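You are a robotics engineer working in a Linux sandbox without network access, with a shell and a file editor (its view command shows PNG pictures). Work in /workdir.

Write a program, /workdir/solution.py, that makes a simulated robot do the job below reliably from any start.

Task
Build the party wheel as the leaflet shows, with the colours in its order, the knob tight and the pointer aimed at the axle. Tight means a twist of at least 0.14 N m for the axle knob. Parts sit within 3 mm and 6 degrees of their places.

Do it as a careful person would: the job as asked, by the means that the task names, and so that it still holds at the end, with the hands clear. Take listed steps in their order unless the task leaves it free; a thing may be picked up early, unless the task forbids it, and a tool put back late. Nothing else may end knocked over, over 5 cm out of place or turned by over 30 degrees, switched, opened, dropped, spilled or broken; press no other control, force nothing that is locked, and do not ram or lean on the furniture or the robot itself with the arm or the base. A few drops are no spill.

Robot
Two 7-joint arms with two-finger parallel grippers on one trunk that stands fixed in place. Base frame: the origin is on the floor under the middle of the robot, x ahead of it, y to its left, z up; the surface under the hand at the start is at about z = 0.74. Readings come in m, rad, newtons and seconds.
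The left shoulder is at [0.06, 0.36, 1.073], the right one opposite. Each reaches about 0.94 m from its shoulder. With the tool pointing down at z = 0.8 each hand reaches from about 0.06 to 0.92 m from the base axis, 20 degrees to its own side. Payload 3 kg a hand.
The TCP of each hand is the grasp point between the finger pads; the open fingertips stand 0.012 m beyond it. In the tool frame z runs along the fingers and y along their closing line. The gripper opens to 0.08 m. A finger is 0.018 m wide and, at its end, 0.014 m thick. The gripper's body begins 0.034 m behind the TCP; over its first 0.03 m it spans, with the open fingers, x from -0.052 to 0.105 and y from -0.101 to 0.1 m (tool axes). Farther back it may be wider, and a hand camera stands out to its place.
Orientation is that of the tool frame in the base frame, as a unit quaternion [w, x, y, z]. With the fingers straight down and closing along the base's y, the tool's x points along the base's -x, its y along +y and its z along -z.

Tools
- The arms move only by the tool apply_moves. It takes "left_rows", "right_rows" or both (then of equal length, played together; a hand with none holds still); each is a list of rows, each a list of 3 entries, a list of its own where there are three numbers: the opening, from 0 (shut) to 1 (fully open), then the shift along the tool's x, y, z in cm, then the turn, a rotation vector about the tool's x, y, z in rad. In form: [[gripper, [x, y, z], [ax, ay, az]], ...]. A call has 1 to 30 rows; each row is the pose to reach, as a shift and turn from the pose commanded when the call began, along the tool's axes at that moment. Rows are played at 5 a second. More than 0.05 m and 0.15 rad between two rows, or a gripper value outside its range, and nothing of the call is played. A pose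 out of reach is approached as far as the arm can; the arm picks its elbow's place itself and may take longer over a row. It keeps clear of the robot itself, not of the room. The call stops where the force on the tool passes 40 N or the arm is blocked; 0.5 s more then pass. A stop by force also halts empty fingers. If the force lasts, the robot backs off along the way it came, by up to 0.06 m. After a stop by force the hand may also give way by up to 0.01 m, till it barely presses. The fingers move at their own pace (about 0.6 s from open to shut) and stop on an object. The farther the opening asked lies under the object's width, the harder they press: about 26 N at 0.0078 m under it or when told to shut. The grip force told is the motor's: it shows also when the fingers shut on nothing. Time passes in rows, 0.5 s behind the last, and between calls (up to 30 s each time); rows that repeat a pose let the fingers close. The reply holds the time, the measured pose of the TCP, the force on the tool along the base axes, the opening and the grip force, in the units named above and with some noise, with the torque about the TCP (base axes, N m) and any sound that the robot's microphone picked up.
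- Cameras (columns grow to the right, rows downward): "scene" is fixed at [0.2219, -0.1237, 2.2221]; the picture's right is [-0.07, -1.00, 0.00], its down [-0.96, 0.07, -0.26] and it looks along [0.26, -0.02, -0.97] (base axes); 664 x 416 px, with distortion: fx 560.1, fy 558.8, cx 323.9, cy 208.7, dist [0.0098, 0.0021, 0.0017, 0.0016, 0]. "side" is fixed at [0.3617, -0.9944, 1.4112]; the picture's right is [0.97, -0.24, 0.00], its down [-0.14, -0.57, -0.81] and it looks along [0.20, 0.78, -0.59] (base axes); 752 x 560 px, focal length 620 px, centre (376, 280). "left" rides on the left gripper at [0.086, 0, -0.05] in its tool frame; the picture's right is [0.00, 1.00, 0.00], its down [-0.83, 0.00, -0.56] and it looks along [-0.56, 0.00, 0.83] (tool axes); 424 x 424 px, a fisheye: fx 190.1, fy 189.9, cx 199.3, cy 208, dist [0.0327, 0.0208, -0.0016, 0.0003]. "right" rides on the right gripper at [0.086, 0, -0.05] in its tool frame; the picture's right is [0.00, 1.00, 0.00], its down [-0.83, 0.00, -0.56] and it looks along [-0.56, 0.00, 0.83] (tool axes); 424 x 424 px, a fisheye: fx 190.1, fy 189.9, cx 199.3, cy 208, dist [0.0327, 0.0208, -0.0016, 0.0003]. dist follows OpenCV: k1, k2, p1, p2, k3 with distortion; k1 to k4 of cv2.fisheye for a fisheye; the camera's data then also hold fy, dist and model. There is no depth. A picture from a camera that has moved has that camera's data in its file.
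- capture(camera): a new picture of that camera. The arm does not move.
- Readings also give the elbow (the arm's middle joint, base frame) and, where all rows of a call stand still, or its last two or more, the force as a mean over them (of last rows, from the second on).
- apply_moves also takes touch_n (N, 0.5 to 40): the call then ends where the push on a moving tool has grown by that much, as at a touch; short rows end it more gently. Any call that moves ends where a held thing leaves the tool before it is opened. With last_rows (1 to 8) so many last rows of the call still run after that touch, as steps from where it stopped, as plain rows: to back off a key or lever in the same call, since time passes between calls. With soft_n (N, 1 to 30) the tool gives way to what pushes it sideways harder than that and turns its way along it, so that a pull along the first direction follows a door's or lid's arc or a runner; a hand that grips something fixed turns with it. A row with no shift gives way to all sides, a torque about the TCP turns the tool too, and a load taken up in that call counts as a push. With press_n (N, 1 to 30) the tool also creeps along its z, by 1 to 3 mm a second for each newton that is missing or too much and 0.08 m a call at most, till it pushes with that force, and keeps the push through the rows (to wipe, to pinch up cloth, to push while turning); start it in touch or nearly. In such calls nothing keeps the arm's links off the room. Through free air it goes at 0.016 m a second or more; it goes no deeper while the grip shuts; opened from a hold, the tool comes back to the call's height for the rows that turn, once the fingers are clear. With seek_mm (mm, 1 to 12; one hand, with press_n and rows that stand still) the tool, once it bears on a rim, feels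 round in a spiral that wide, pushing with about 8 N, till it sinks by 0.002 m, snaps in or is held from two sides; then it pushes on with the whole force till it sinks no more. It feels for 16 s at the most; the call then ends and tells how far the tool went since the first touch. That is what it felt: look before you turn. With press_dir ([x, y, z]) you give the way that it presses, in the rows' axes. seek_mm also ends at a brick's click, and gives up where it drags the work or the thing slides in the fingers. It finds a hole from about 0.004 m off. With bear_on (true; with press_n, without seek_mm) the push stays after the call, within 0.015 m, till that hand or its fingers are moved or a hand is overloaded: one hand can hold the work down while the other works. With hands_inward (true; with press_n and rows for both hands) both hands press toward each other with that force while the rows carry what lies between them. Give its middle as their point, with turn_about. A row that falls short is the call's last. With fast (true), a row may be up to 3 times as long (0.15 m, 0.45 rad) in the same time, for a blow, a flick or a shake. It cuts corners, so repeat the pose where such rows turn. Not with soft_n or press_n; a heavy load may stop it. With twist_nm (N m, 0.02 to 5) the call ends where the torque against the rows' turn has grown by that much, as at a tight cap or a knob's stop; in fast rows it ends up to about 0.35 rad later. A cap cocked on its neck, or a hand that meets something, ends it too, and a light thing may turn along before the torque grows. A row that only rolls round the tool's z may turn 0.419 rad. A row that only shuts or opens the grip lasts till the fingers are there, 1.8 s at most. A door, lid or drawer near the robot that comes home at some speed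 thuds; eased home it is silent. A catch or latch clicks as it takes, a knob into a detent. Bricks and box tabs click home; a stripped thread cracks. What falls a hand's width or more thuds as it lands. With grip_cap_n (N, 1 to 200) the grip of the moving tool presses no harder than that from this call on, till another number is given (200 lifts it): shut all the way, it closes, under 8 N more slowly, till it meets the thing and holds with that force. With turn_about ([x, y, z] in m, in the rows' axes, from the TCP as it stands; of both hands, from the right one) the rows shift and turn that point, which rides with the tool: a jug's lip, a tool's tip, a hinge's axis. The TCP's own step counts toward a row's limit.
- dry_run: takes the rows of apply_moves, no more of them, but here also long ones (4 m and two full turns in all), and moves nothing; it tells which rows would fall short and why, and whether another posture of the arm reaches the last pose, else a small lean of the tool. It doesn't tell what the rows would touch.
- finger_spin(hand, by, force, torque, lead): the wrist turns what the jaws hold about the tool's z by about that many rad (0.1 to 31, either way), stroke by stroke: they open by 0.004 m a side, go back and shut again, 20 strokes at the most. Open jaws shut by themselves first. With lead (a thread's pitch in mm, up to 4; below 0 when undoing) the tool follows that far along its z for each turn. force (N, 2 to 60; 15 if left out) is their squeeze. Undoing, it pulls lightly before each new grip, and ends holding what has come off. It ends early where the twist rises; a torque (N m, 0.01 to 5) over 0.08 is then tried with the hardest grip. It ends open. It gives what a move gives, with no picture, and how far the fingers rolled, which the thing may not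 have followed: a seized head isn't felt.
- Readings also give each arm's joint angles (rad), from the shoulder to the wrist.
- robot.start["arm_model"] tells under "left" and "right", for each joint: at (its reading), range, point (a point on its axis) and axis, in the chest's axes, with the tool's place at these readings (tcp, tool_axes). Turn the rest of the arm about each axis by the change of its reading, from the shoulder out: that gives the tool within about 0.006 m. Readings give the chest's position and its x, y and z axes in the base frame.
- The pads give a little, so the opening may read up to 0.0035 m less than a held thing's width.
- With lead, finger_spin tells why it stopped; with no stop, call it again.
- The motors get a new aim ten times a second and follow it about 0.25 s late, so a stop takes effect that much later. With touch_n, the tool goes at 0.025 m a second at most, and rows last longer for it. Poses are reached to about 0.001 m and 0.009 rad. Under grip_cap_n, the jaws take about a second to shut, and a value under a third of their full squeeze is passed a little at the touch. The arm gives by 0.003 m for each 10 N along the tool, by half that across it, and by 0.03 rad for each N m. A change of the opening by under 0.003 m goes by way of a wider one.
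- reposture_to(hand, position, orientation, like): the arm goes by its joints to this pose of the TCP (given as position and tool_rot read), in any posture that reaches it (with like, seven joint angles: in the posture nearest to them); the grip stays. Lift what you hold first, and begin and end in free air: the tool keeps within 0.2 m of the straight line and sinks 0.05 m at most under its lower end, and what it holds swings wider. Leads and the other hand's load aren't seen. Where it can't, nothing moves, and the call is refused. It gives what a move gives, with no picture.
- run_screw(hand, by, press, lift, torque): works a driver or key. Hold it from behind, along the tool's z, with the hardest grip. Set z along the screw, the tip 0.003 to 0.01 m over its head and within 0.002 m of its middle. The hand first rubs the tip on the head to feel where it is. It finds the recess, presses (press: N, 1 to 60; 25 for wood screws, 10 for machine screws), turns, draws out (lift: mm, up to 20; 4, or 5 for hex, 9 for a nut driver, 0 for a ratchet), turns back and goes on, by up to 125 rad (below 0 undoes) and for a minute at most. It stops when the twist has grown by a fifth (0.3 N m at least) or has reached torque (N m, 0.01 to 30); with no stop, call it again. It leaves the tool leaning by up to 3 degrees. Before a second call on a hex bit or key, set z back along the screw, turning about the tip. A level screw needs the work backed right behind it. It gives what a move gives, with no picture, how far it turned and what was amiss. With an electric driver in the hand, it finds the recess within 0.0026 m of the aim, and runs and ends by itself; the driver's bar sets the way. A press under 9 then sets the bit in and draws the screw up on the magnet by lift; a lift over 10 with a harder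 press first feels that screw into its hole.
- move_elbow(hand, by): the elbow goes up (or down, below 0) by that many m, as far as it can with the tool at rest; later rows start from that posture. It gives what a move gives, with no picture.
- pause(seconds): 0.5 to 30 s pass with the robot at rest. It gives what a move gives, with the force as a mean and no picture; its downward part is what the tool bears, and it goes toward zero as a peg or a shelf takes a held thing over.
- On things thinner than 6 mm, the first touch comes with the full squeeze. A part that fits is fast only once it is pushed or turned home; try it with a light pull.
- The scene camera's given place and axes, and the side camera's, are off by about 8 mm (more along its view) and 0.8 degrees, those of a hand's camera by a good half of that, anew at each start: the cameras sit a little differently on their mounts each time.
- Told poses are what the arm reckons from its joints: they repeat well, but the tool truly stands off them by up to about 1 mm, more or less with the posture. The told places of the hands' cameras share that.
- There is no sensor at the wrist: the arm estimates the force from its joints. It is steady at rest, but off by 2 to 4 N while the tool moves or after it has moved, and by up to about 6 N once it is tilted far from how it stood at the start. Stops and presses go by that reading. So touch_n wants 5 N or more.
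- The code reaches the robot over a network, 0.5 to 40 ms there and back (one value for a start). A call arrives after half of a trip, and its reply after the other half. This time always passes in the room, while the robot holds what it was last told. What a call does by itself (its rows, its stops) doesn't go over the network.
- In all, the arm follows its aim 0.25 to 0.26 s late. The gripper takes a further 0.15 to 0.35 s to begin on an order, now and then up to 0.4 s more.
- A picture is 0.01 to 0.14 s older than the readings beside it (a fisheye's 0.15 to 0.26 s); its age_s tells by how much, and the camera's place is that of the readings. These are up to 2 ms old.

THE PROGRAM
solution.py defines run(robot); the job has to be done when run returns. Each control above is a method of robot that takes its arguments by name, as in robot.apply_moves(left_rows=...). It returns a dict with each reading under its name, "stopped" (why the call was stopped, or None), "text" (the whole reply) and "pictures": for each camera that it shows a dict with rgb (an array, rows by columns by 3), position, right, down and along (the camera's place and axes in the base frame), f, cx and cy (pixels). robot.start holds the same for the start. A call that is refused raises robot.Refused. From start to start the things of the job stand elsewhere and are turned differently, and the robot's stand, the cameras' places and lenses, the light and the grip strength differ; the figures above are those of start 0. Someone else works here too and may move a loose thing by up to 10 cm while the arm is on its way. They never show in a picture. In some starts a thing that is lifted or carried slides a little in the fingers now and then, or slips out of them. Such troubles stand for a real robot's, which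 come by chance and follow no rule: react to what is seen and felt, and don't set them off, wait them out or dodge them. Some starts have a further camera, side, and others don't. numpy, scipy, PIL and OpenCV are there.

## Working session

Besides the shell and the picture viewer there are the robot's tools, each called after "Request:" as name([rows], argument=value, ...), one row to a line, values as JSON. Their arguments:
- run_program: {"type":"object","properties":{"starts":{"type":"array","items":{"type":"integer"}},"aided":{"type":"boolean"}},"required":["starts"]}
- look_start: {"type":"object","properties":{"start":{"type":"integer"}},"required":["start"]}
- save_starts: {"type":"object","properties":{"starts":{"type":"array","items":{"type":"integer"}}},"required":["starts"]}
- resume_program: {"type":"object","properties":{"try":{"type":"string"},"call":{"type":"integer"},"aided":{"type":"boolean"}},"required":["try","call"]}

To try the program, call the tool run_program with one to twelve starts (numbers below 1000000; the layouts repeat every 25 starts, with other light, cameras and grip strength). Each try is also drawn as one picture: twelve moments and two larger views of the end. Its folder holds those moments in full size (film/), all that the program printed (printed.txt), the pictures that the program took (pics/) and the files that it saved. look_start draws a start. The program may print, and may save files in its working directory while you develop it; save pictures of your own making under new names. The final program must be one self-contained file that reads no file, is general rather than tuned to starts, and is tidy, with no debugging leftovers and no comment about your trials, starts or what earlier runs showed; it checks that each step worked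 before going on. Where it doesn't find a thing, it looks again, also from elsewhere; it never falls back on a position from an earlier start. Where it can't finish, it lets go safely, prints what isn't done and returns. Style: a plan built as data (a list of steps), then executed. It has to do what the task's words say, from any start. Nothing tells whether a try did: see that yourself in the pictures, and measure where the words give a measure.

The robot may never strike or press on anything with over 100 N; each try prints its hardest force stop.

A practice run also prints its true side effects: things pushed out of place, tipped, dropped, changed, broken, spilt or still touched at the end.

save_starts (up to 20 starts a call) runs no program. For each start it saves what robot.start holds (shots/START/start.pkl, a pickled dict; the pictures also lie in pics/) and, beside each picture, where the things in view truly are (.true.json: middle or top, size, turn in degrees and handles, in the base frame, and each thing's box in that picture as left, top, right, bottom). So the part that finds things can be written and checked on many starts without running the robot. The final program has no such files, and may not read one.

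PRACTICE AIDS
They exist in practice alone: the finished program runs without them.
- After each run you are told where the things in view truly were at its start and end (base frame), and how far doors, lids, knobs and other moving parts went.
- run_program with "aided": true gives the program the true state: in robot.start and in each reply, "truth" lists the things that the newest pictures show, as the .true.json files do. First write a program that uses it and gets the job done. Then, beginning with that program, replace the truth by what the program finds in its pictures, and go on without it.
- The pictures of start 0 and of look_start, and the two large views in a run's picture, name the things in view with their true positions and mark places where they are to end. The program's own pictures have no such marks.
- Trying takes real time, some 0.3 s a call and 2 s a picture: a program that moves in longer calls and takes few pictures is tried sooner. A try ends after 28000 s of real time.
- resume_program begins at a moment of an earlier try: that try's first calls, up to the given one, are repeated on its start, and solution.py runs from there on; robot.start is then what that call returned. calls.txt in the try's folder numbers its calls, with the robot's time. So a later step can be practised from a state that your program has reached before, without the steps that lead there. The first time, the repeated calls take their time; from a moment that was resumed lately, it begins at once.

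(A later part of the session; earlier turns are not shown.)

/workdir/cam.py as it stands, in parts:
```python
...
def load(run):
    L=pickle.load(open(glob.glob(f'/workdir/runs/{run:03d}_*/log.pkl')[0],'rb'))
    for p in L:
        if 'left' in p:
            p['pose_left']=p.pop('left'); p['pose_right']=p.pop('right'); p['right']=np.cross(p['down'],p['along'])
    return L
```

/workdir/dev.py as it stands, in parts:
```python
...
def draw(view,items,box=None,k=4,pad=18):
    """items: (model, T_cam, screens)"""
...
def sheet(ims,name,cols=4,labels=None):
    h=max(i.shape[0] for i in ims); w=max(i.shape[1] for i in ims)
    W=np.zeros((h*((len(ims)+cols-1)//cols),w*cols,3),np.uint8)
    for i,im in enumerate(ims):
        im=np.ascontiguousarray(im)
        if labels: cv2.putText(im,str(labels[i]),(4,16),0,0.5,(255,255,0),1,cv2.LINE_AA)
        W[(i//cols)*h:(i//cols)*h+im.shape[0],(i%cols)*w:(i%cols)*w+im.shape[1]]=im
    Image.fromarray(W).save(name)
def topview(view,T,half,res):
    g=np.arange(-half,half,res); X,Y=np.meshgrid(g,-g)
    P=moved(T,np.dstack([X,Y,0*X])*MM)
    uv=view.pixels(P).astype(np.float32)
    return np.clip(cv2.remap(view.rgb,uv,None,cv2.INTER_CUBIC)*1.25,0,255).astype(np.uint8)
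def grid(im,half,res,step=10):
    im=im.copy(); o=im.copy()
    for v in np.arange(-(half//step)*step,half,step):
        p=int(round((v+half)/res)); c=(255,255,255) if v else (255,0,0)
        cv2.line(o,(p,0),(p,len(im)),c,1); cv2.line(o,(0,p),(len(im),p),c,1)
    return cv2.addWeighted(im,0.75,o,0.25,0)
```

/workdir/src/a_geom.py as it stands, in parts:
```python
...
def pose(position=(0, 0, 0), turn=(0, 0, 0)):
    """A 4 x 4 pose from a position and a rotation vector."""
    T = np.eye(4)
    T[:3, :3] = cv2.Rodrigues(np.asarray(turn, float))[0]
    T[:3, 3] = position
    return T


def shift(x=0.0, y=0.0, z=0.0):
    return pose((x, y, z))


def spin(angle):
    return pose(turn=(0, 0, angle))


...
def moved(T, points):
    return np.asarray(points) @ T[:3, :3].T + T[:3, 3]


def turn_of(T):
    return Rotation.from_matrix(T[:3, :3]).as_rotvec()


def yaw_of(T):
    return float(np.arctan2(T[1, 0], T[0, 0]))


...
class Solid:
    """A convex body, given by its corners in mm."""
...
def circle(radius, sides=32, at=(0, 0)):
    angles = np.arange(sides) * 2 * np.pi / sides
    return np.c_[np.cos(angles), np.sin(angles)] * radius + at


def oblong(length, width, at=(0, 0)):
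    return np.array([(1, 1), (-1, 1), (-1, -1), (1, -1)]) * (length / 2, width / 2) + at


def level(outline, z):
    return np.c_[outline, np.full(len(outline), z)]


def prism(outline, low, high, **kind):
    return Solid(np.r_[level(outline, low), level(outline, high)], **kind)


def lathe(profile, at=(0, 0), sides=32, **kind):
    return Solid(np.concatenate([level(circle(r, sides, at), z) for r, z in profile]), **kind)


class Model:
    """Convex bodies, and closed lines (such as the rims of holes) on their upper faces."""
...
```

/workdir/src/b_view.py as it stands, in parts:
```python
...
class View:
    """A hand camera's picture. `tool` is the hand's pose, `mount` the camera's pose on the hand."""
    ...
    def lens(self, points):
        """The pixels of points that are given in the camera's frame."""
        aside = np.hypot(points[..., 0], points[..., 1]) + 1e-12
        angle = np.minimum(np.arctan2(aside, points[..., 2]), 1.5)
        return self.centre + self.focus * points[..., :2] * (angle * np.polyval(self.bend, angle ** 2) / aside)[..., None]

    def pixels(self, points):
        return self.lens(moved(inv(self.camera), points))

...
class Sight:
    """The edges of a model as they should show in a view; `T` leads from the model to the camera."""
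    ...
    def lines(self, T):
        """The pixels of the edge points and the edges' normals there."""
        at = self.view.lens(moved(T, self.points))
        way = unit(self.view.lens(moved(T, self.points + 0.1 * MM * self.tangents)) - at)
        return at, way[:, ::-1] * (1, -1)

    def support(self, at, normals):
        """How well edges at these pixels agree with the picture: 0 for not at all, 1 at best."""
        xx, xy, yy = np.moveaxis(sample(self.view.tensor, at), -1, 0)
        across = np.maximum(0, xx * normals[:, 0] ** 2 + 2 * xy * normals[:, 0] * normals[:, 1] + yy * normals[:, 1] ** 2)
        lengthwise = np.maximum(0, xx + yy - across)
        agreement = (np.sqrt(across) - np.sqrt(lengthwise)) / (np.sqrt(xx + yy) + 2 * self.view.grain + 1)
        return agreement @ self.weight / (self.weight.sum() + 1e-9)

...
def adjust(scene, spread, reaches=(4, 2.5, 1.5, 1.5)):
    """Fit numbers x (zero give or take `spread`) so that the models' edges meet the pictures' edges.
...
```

View /workdir/v/a.png

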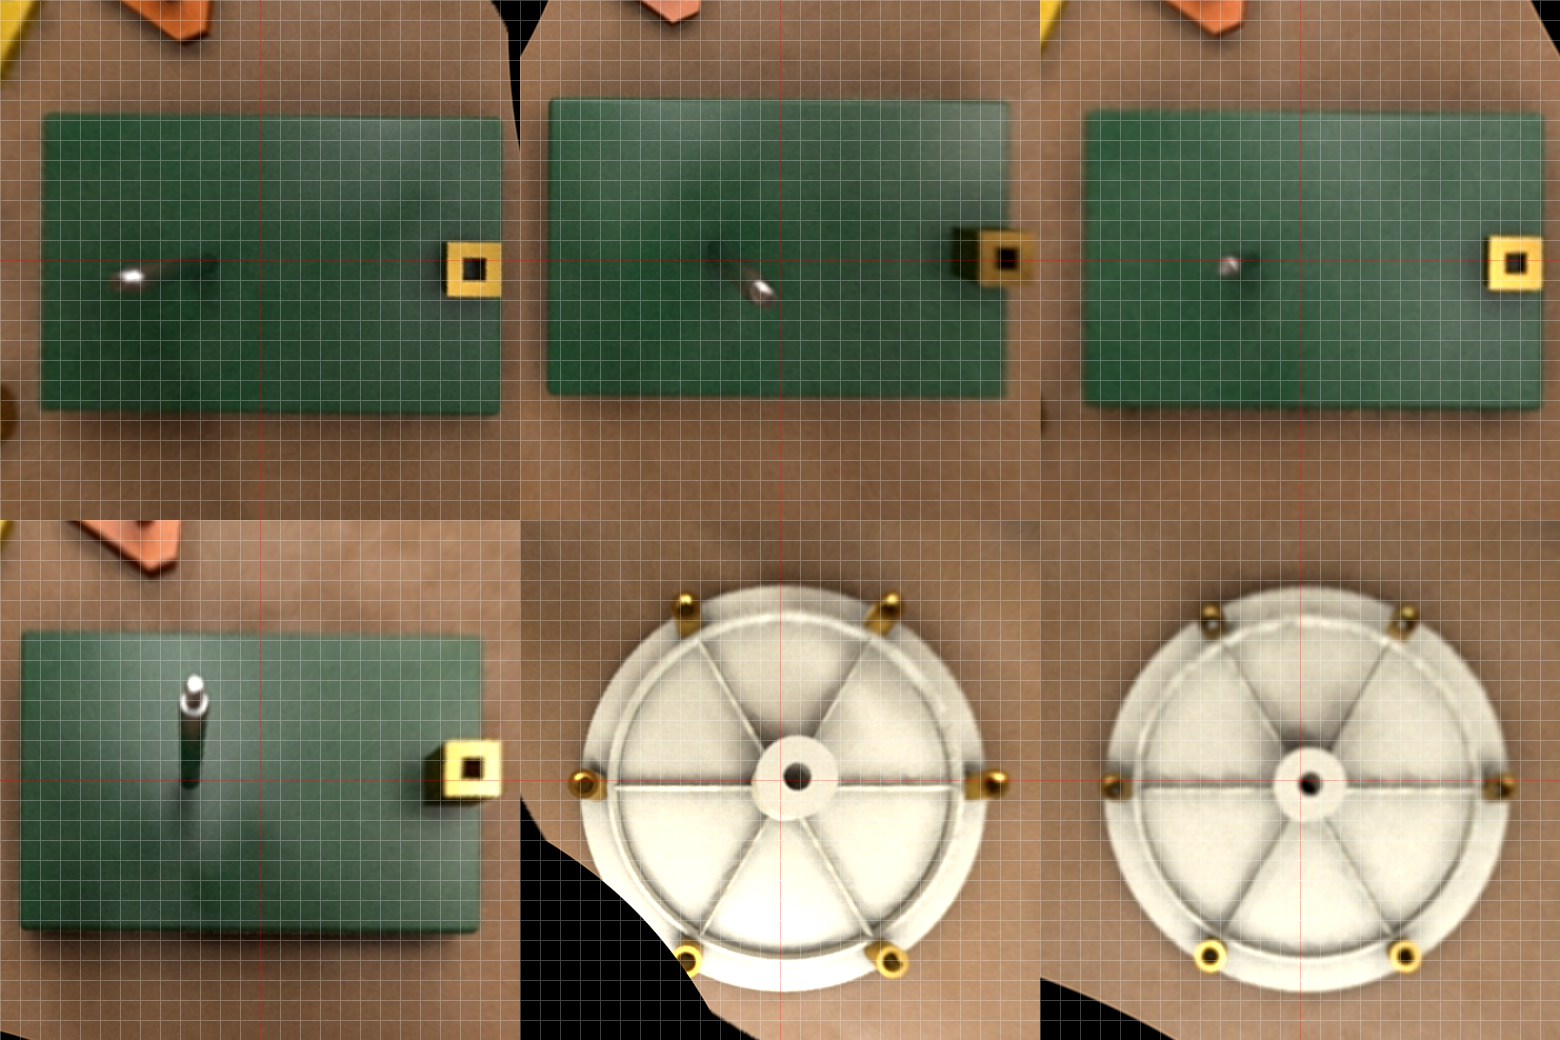

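```bash
cd /workdir; cat >> src/b_view.py <<'E'


def search(view, model, poses, screens=()):
    """The support that the picture gives to the model in each of these nearby poses."""
    to_camera = inv(view.camera)
    first = to_camera @ poses[0]
    sight = Sight(view, model, first, screens, most=120)
    if len(sight.points) < 8:
        return np.zeros(len(poses))
    T = to_camera @ np.asarray(poses)
    points = sight.points @ T[:, :3, :3].transpose(0, 2, 1) + T[:, None, :3, 3]
    return sight.support(view.lens(points), sight.lines(first)[1])
E
cat >> dev.py <<'E'
def coarse(view,model,T,r=10,yaws=(0,),step=1.0,screens=()):
    best=(-1,T)
    g=np.arange(-r,r+.1,step)*MM
    for a in yaws:
        P=[T@spin(a)]+[shift(x,y)@T@spin(a) for x in g for y in g]
        s=search(view,model,P,screens)
        if s.max()>best[0]: best=(s.max(),P[s.argmax()])
    return best
def aff(t,s):
    A=np.diag([*s,1.0]); A[:3,3]=np.array(t)*MM; return A
def rounded(l,w,h,r,at=(0,0),z0=0,**k):
    pts=[]
    for a in np.radians([0,22.5,45,67.5,90]):
        for z in (z0+h-r+r*np.sin(a),z0+r-r*np.sin(a)):
            for c in oblong(l-2*r,w-2*r,at):
                for b in np.radians([0,30,60,90]): pts.append([*(c+np.sign(c-at)*r*np.cos(a)*np.array([np.cos(b),np.sin(b)])),z])
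    return Solid(np.round(pts,6),**k)
def line_only(line):
    m=Model([prism(oblong(.01,.01),-50,-49.99,weight=0)],[line]); return m
def shape_fit(V,T0,pieces,mount_free=False,reaches=(4,3,2,1.5,1.5),pose_spread=(3,3,0.001,.05),mount0=None):
    """pieces: name -> (model, [placements], spread of tx,ty,tz,sx,sy,sz (sy<0: tied to sx)), scale about z=0 of model"""
    names=list(pieces); sp=[*(np.array(pose_spread[:3])*MM),pose_spread[3]]+([.005]*3+[.008]*3 if mount_free else [1e-9]*6)
    for n in names: sp+=[max(abs(v),1e-9) for v in pieces[n][2]]
    m0=V[0].mount if mount0 is None else mount0
    def parts(x):
        T=shift(*x[:3])@T0@spin(x[3]); out=[]
        for k,n in enumerate(names):
            y=x[10+6*k:16+6*k].copy()
            if pieces[n][2][4]<0: y[4]=y[3]
            for P in pieces[n][1]: out.append((pieces[n][0],T@P@aff(y[:3],1+y[3:])))
        return T,out
    def scene(x):
        M=m0@pose(x[4:7],x[7:10]); T,out=parts(x); E=[]
        for v in V:
            C=inv(v.tool@M); W=[(m,C@A) for m,A in out]
            F=[(FINGER,inv(M)@f) for f in finger_poses(v.width)] if 'FINGER' in globals() else []
            E+=[(v,m,A,[w for w in W if w[1] is not A]+F) for m,A in W]
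        return E
    x,s=adjust(scene,sp,reaches)
    T,out=parts(x); M=m0@pose(x[4:7],x[7:10])
    print('pose',(T[:3,3]*1000).round(2),np.degrees(yaw_of(T)).round(2),'mount',((inv(NOMINAL_MOUNT)@M)[:3,3]*1000).round(2),np.degrees(turn_of(inv(NOMINAL_MOUNT)@M)).round(3),'support',np.mean(s).round(3))
    for k,n in enumerate(names):
        y=x[10+6*k:16+6*k].copy()
        if pieces[n][2][4]<0: y[4]=y[3]
        m=pieces[n][0]; pts=m.points[m.rim_weight>0] if m.solids[0].weight==0 else m.corners
        c=moved(pieces[n][1][0]@aff(y[:3],1+y[3:]),pts)*1000
        print('  ',n,'min',c.min(0).round(2),'max',c.max(0).round(2),'size',(c.max(0)-c.min(0)).round(2),'mid',((c.max(0)+c.min(0))/2).round(2))
    E=scene(x); n=len(out)
    return T,M,[[(e[1],e[2],e[3]) for e in E[i*n:(i+1)*n]] for i in range(len(V))]
E
cat > t1.py <<'E'
from dev import *
from scipy.optimize import least_squares
L=load(5)
V=[View(p,0.08,NOMINAL_MOUNT) for p in L]
def init(Vs,model,T0):
    Ts=[coarse(v,model,T0,14,np.radians([-1,0,1]))[1] for v in Vs]
    pts=model.corners[::7]
    def res(x):
        M=NOMINAL_MOUNT@pose(x[:3],x[3:6]); T=shift(x[6],x[7])@T0@spin(x[8]); r=[x[:3]/.005,x[3:6]/.008]
        for v,t in zip(Vs,Ts):
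            r.append((v.lens(moved(inv(v.tool@M)@T,pts))-v.pixels(moved(t,pts))).ravel()*0.3)
        return np.concatenate(r)
    x=least_squares(res,np.zeros(9),x_scale=0.005).x
    return NOMINAL_MOUNT@pose(x[:3],x[3:6]),shift(x[6],x[7])@T0@spin(x[8])
board=Model([rounded(230,150,16,3)],spacing=2); sock=Model([prism(oblong(24,24),0,14,creases=1)]); hole=line_only(level(oblong(10,10),0))
T0=pose((0.484,-0.144,0.74),(0,0,np.radians(165)))
M,T=init(V[:6],board,T0)
I=np.eye(4)
P={'board':(board,[I],[0,0,0,.01,.01,.1]),'sock':(sock,[shift(.1,0,.016)],[3,1,0,.1,-1,.3]),'hole':(hole,[shift(.1,0,.030)],[3,1,3,.1,-1,0]),
 'axle':(Model([lathe([(4.8,0),(4.8,54)])]),[shift(-.03,0,.016)],[3,1,0,.1,-1,.1])}
T,MR,E=shape_fit(V[:9],T,P,True,mount0=M,reaches=(5,4,3,2,1.5,1.5))
ims=[draw(V[i],E[i],k=480) for i in (0,2,5,7)]+[draw(V[i],E[i][1:3],k=480) for i in (6,8)]+[draw(V[i],E[i][3:],k=480) for i in (5,7)]
disc=Model([lathe([(100,0),(100,6)],sides=96)],spacing=2)
T0=pose((0.567,0.254,0.74),(0,0,np.radians(-44)))
M,T=init(V[27:33],disc,T0)
six=[spin(k*np.pi/3) for k in range(6)]
P={'disc':(disc,[I],[0,0,0,.01,-1,.3]),'hub':(Model([lathe([(15,0),(15,30)],creases=1)]),[shift(0,0,.006)],[0,0,0,.1,-1,.1]),'hubhole':(line_only(level(circle(5.3),0)),[shift(0,0,.036)],[0,0,2,.1,-1,0]),
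 'sock':(Model([lathe([(7,0),(7,14)],creases=1)]),[s@shift(.092,0,.006) for s in six],[2,0,0,.1,-1,.3]),'sh':(line_only(level(circle(4),0)),[s@shift(.092,0,.020) for s in six],[2,0,3,.2,-1,0])}
T,ML,E=shape_fit(V[27:33],T,P,True,mount0=M,reaches=(5,4,3,2,1.5,1.5))
ims+=[draw(V[27+i],E[i],k=480) for i in (0,1,2,4)]
pickle.dump((ML,MR,T),open('m10.pkl','wb'))
sheet(ims,'v/a.png')
E
time python3 t1.py
```

```text
pose [ 483.37 -144.75  740.  ] 164.51 mount [-3.14  1.26  5.29] [-0.18  -0.101 -0.117] support 0.577
   board min [-114.82  -74.36    0.  ] max [114.82  74.36  15.26] size [229.64 148.73  15.26] mid [0.   0.   7.63]
   sock min [ 84.08 -12.18  16.  ] max [108.3   12.04  29.47] size [24.22 24.22 13.47] mid [96.19 -0.07 22.74]
   hole min [91.15 -5.15 29.53] max [101.36   5.07  29.53] size [10.22 10.22  0.  ] mid [96.25 -0.04 29.53]
   axle min [-35.49  -5.09  16.  ] max [-25.85   4.55  67.56] size [ 9.64  9.64 51.56] mid [-30.67  -0.27  41.78]
pose [567.14 254.12 740.  ] -43.8 mount [ 3.25 -0.1   4.49] [-0.089  0.389 -0.041] support 0.377
   disc min [-99.79 -99.79   0.  ] max [99.79 99.79  8.84] size [199.57 199.57   8.84] mid [0.   0.   4.42]
   hub min [-15.99 -15.99   6.  ] max [15.99 15.99 35.99] size [31.98 31.98 29.99] mid [ 0.    0.   20.99]
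   hubhole min [-5.18 -5.18 36.06] max [ 5.18  5.18 36.06] size [10.37 10.37  0.  ] mid [ 0.    0.   36.06]
   sock min [84.71 -6.69  6.  ] max [98.1   6.69 12.62] size [13.39 13.39  6.62] mid [91.4   0.    9.31]
   sh min [88.33 -3.24 19.35] max [94.8   3.24 19.35] size [6.47 6.47 0.  ] mid [91.57  0.   19.35]
real	0m7.622s
user	0m8.250s
sys	0m0.832s
```

View /workdir/v/a.png

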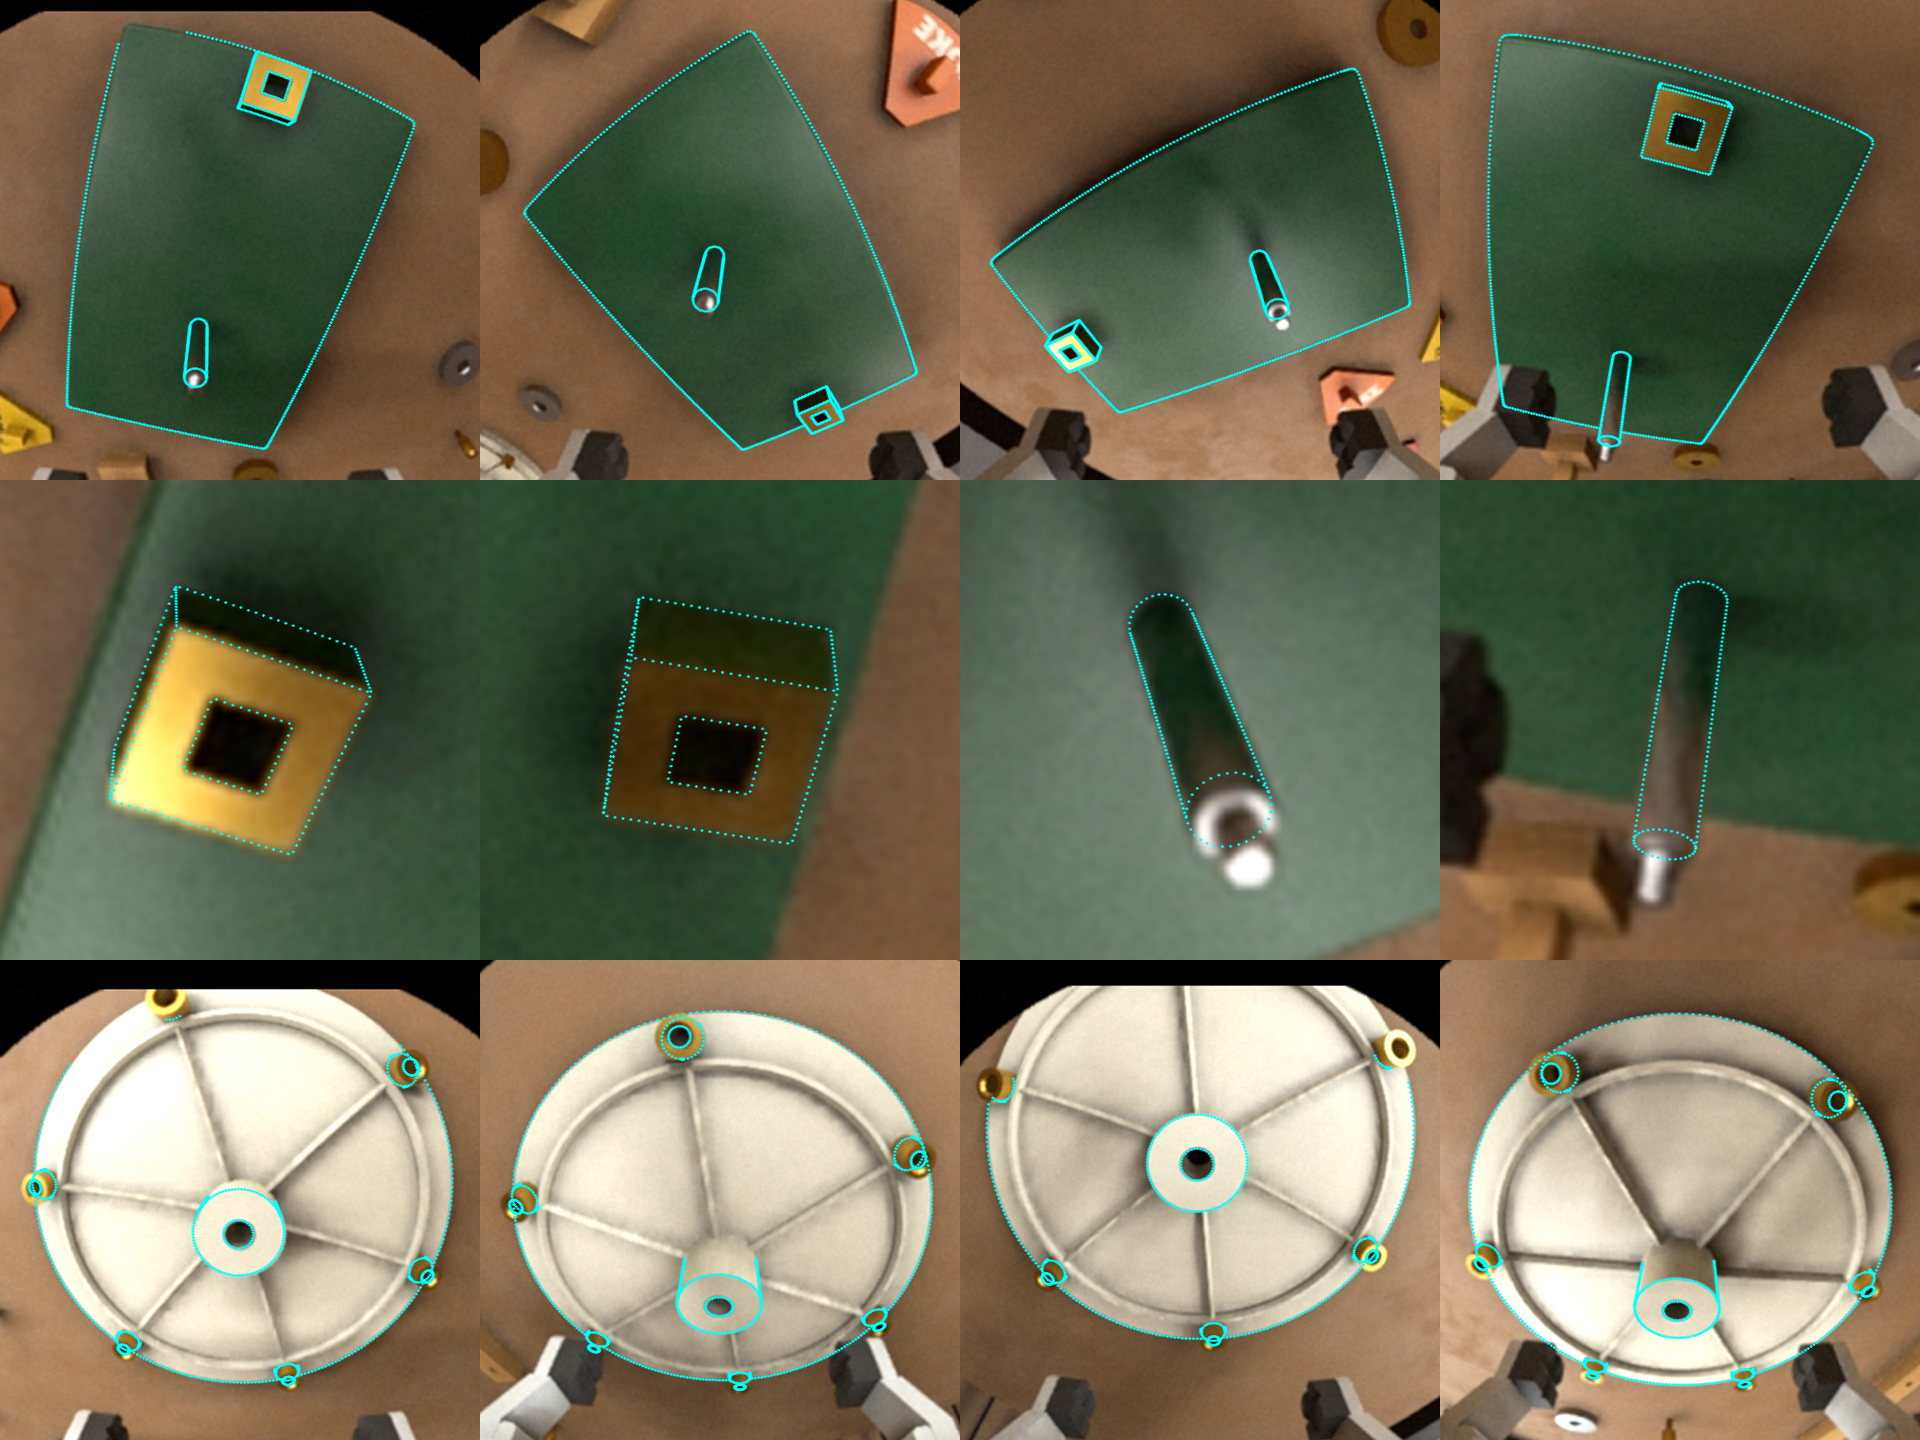

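```bash
cd /workdir; cat > t2.py <<'E'
from dev import *
L=load(5)
ML,MR,TD=pickle.load(open('m10.pkl','rb'))
V=[View(p,0.08,ML if p['cam']=='left' else MR) for p in L]
I=np.eye(4); six=[spin(k*np.pi/3) for k in range(6)]
P={'disc':(Model([lathe([(100,0),(100,10)],sides=96)],spacing=2),[I],[0,0,0,.01,-1,.3]),'hub':(Model([lathe([(16,0),(16,26)],creases=1)]),[shift(0,0,.010)],[0,0,0,.1,-1,.1]),'hubhole':(line_only(level(circle(5.2),0)),[shift(0,0,.036)],[0,0,2,.1,-1,0]),
 'sock':(Model([lathe([(7,0),(7,14)],creases=1)]),[s@shift(.092,0,.010) for s in six],[2,0,0,.1,-1,.3]),'sh':(line_only(level(circle(3.5),0)),[s@shift(.092,0,.024) for s in six],[2,0,3,.2,-1,0])}
T,ML,E=shape_fit(V[27:33],TD,P,True,reaches=(4,3,2,1.5,1.5))
for v in V[27:]: v.mount=ML
pickle.dump((ML,MR,T),open('m10b.pkl','wb'))
ims=[draw(V[27+i],E[i],k=480) for i in (1,4)]+[draw(V[28],[E[1][3+j]],k=480) for j in (0,1,2,3,4,5) if len(Sight(V[28],*E[1][3+j]).points)][:2]
def tv(v,T,half): r=half/240; return grid(topview(v,T,half,r),half,r,5 if half<35 else 10)
ims+=[tv(V[27],T@shift(.05,0.0,.012),55),tv(V[29],T@shift(-.05,0.0,.012),55)]
W=pose((0.496,-0.453,0.746),(0,0,np.radians(-91)))
ims+=[tv(V[9],W,45),tv(V[11],W,45),tv(V[10],W@shift(0,0,.016),45)]
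W=pose((0.775,-0.222,0.748),(0,0,0))
ims+=[tv(V[17],W,45),tv(V[20],W,45)]
W=pose((0.645,-0.212,0.755),(0,0,0))
ims+=[tv(V[14],W,45)]
sheet(ims,'v/a.png')
ims=[]
for i,b in ((24,(130,240,130)),(25,(130,240,130)),(26,(130,240,130)),(41,(130,240,130)),(42,(130,240,130)),(43,(130,240,130))):
    v=V[i]; s=480/b[2]; ims.append(cv2.warpAffine(np.clip(v.rgb*1.5,0,255).astype(np.uint8),np.array([[s,0,-b[0]*s],[0,s,-b[1]*s]]),(480,480),flags=cv2.INTER_CUBIC))
for i,p in ((36,(.62,.087,.756)),(37,(.62,.087,.756)),(21,(.72,-.09,.75)),(23,(.72,-.09,.75)),(15,(.645,-.212,.785)),(13,(.645,-.212,.785))):
    v=V[i]; c=v.pixels(np.array(p)); r=35 if i>15 else 55; s=240/r
    ims.append(cv2.warpAffine(np.clip(v.rgb*1.7,0,255).astype(np.uint8),np.array([[s,0,-(c[0]-r)*s],[0,s,-(c[1]-r)*s]]),(480,480),flags=cv2.INTER_CUBIC))
sheet(ims,'v/b.png')
E
time python3 t2.py
```

```text
pose [567.26 254.21 740.  ] -43.68 mount [ 3.06 -1.13  5.92] [-0.092  0.466 -0.098] support 0.415
   disc min [-99.82 -99.82   0.  ] max [99.82 99.82  7.03] size [199.63 199.63   7.03] mid [0.   0.   3.52]
   hub min [-16. -16.  10.] max [16.   16.   34.17] size [31.99 31.99 24.17] mid [ 0.    0.   22.09]
   hubhole min [-5.16 -5.16 34.25] max [ 5.16  5.16 34.25] size [10.32 10.32  0.  ] mid [ 0.    0.   34.25]
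   sock min [84.79 -6.8  10.  ] max [98.4   6.8  19.21] size [13.61 13.61  9.21] mid [91.6   0.   14.61]
   sh min [88.13 -3.98 19.28] max [96.08  3.98 19.28] size [7.96 7.96 0.  ] mid [92.1   0.   19.28]
real	0m6.150s
user	0m6.258s
sys	0m0.698s
```

View /workdir/v/a.png

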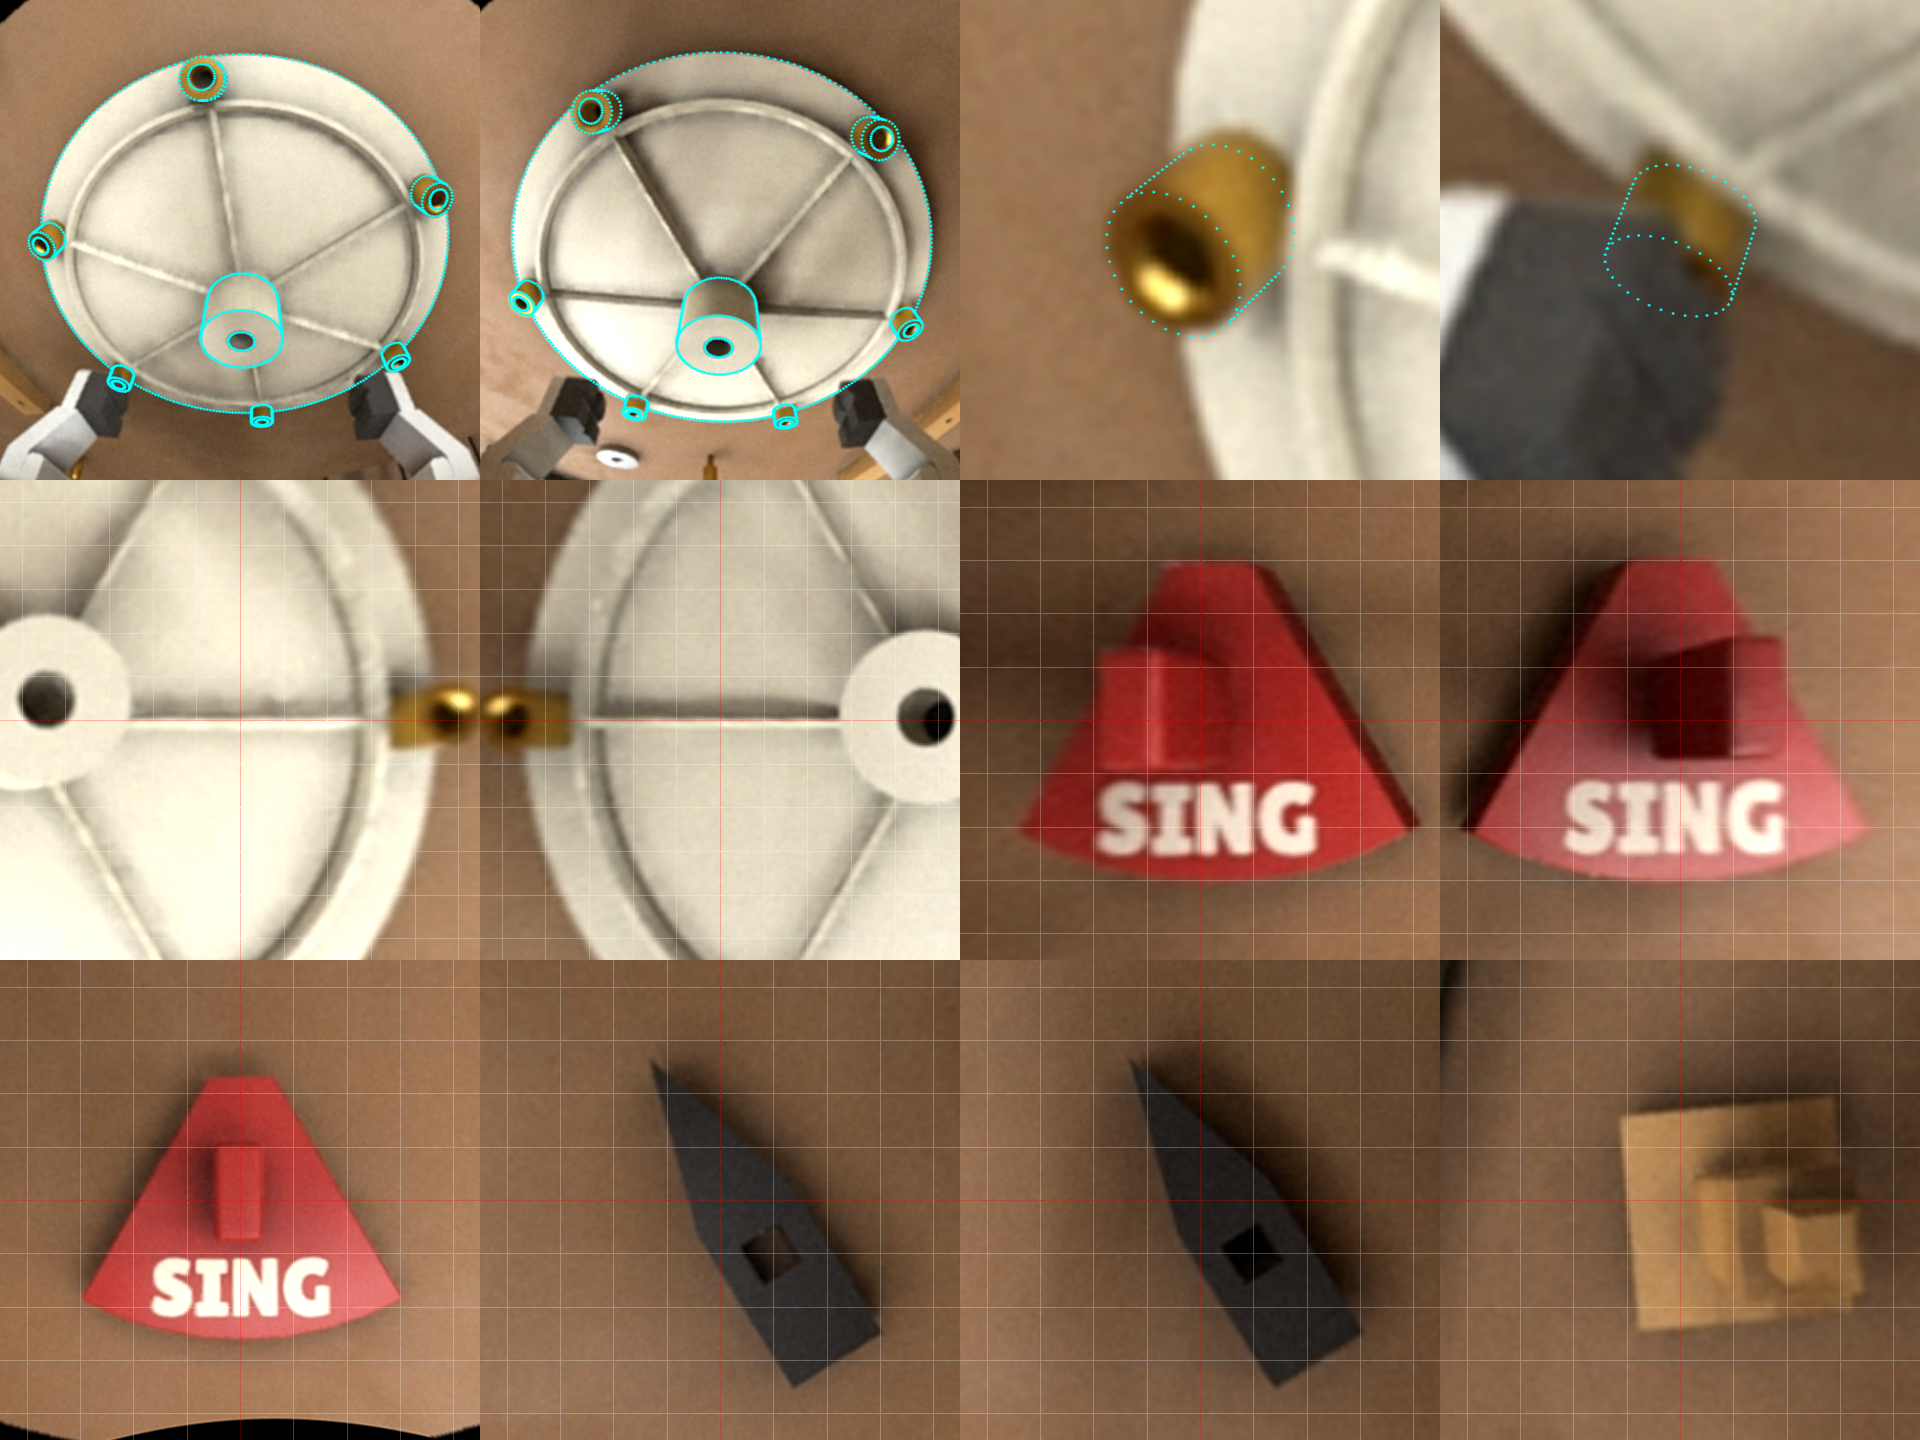

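View /workdir/v/b.png

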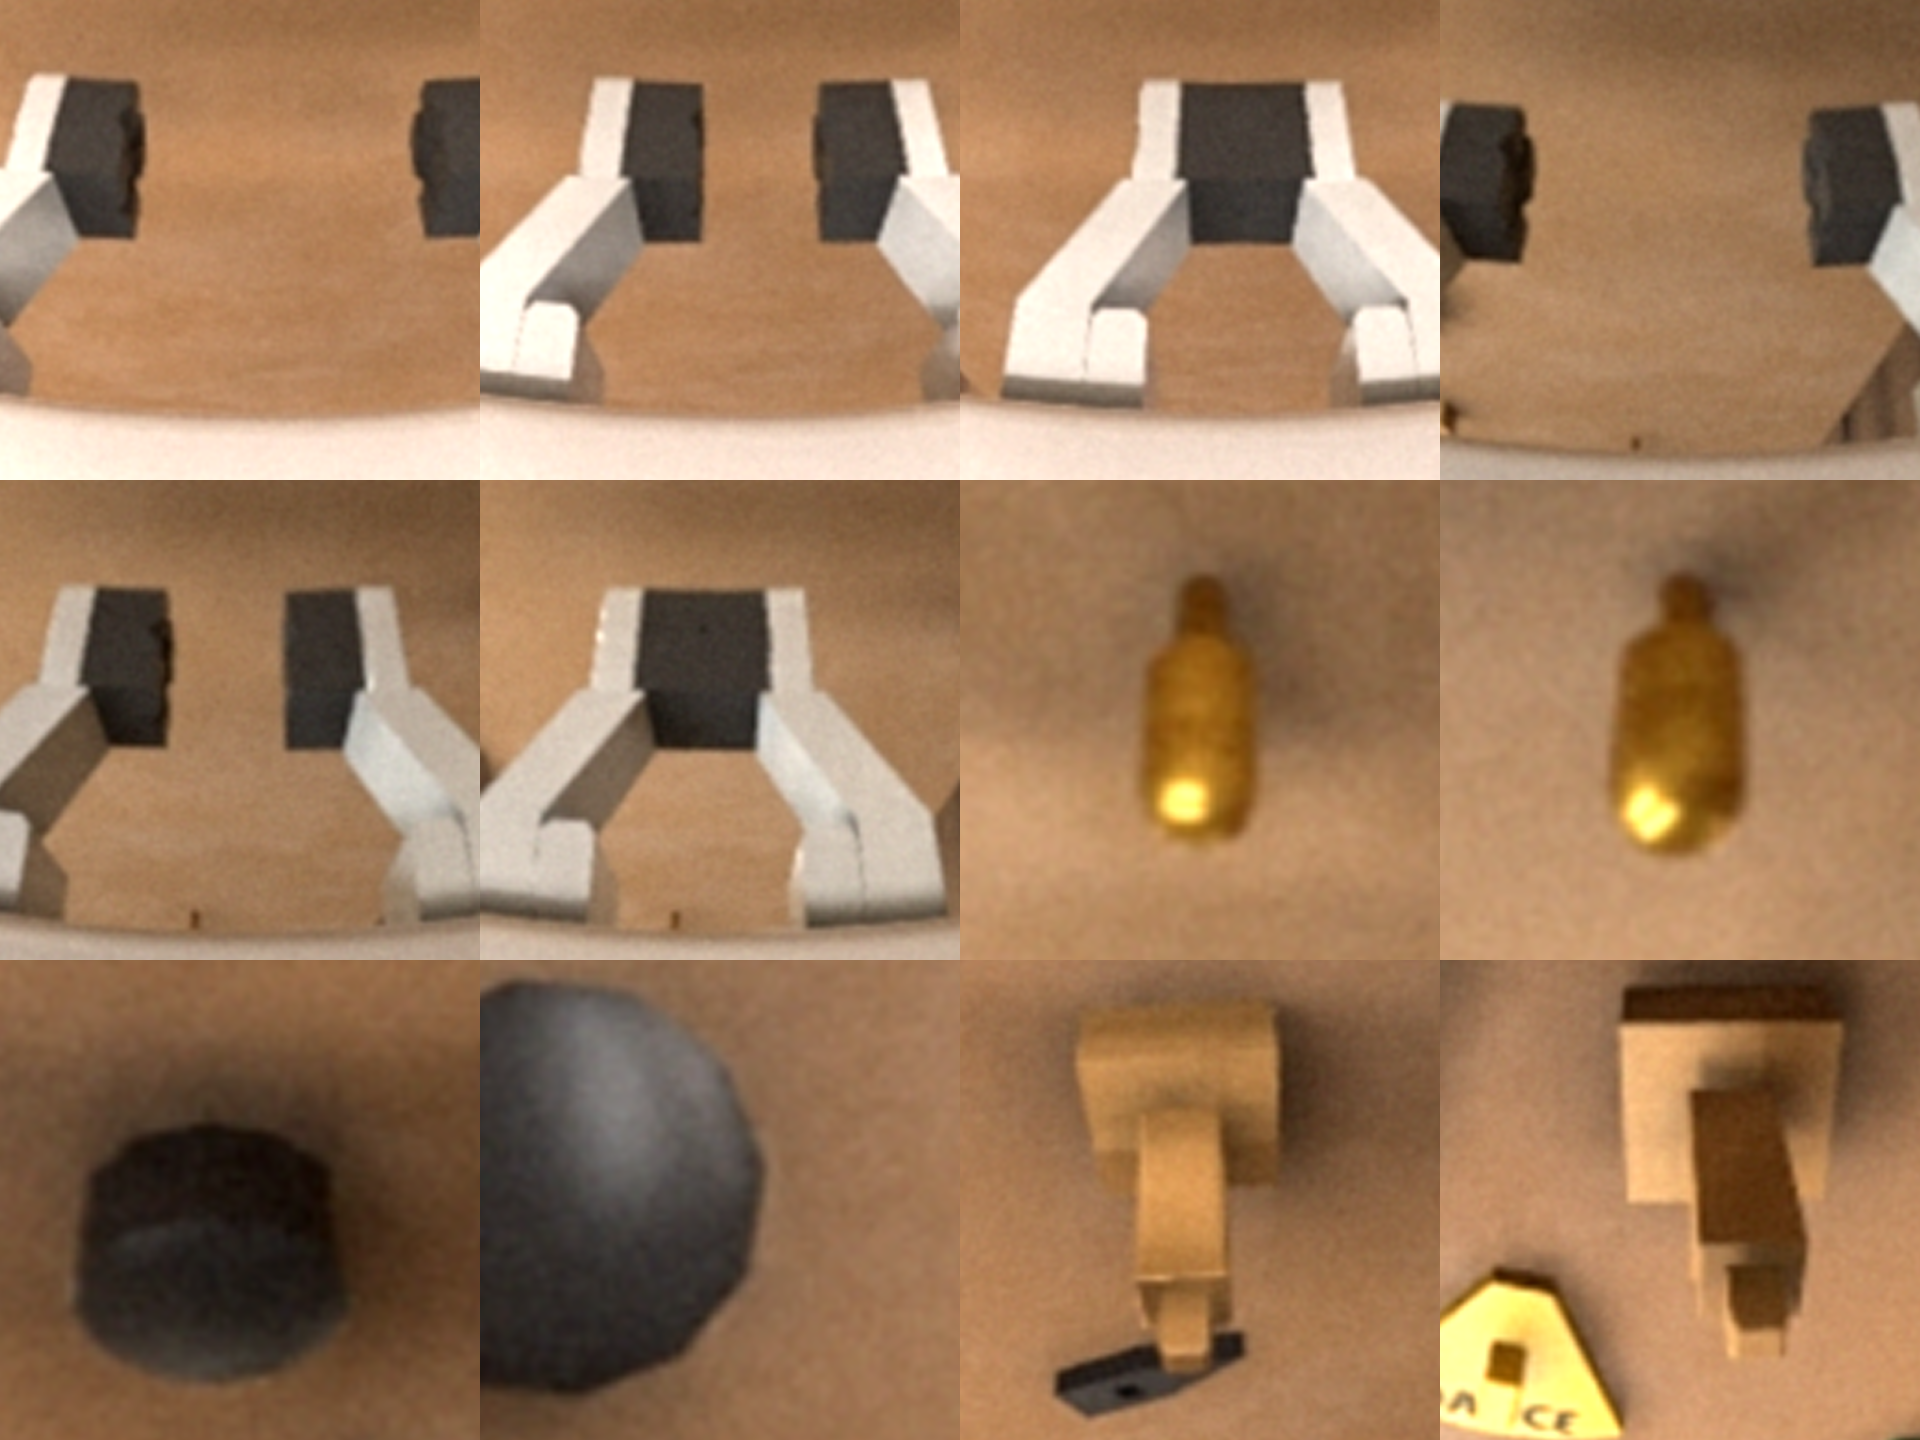

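```bash
cd /workdir; cat > t3.py <<'E'
from dev import *
L=load(5)
ML,MR,TD=pickle.load(open('m10.pkl','rb'))
Wd={24:.04,25:.016,26:0,41:.04,42:.016,43:0}
V=[View(p,Wd.get(i,0.08),ML if p['cam']=='left' else MR) for i,p in enumerate(L)]
I=np.eye(4); six=[spin(k*np.pi/3) for k in range(6)]
P={'disc':(Model([lathe([(100,0),(100,8)],sides=96)],spacing=2),[I],[0,0,0,.01,-1,.3]),'hub':(Model([lathe([(16,0),(16,28)],creases=1)]),[shift(0,0,.008)],[0,0,0,.1,-1,0]),'hubhole':(line_only(level(circle(5.2),0)),[shift(0,0,.036)],[0,0,0,.1,-1,0]),
 'sock':(Model([lathe([(7,0),(7,13)],creases=1)]),[s@shift(.092,0,.008) for s in six],[2,0,0,.1,-1,.3]),'sh':(line_only(level(circle(4),0)),[s@shift(.092,0,.021) for s in six],[2,0,3,.2,-1,0])}
T,ML,E=shape_fit(V[27:33],TD,P,True,reaches=(3,2,1.5,1.5))
for v in V[27:]: v.mount=ML
def box(x,y0,y1,z0,z1,**k): return Solid([(a,b,c) for a in (-x,x) for b in (y0,y1) for c in (z0,z1)],**k)
def fing(Vs,M,free):
    def parts(x):
        pad=aff((x[0]*1000,0,x[1]*1000),(1+x[2],1+x[3],1+x[4])); tip=aff((x[0]*1000,x[5]*1000,x[1]*1000),(1+x[6],1,1+x[4]))
        return pad,tip
    pad=Model([box(8.75,0,7.5,-6,12,creases=.0)],spacing=.5); tip=Model([Solid([(a,b,c) for a in(-8.75,8.75) for b,c in((7.5,12),(12,12),(8,-6),(13,-6))],creases=0)],spacing=.5)
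    def scene(x):
        E=[]; a,b=parts(x); C=inv(M@pose(x[7:10],x[10:13]))
        for v in Vs:
            for s in (I,np.diag([1,-1,1,1.])):
                F=C@s@shift(0,v.width/2)
                E+=[(v,pad,F@a,[(tip,F@b)]),(v,tip,F@b,[(pad,F@a)])]
        return E
    x,s=adjust(scene,[.001,.001,.05,.1,.1,.002,.05]+[1e-9]*6 if not free else [1e-9]*7+[.005]*3+[.005]*3,(5,3,2,1.5))
    print(x[:2]*1000,x[2:5],x[5]*1000,x[6],x[7:10]*1000,np.degrees(x[10:]),np.mean(s))
    E=scene(x); return [draw(v,[e[1:] for e in E if e[0] is v],k=480,pad=10) for v in Vs]
ims=fing([V[i] for i in (33,41,42,43)],ML,False)+fing([V[i] for i in (12,24,25,26)],MR,False)
sheet(ims,'v/a.png')
pickle.dump((ML,MR,T),open('m10b.pkl','wb'))
E
time python3 t3.py
```

```text
pose [567.23 254.21 740.  ] -43.68 mount [ 3.11 -0.12  4.46] [-0.091  0.453 -0.084] support 0.42
   disc min [-99.81 -99.81   0.  ] max [99.81 99.81  8.82] size [199.61 199.61   8.82] mid [0.   0.   4.41]
   hub min [-15.99 -15.99   8.  ] max [15.99 15.99 36.  ] size [31.98 31.98 28.  ] mid [ 0.  0. 22.]
   hubhole min [-5.16 -5.16 36.  ] max [ 5.16  5.16 36.  ] size [10.32 10.32  0.  ] mid [ 0.  0. 36.]
   sock min [84.75 -6.8   8.  ] max [98.35  6.8  20.89] size [13.6  13.6  12.89] mid [91.55  0.   14.45]
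   sh min [87.96 -4.05 20.83] max [96.07  4.05 20.83] size [8.11 8.11 0.  ] mid [92.01  0.   20.83]
[ 0.734 -1.227] [ 0.04   0.107 -0.21 ] 0.7508868181066481 0.04586828544441303 [0. 0. 0.] [ 0.  0. -0.] 0.38510550162715107
[1.186 1.549] [ 0.059  0.099 -0.228] 0.7050609331202812 0.054140763422414494 [-0.  0. -0.] [-0. -0.  0.] 0.42202035999624954
real	0m3.990s
user	0m4.085s
sys	0m0.529s
```

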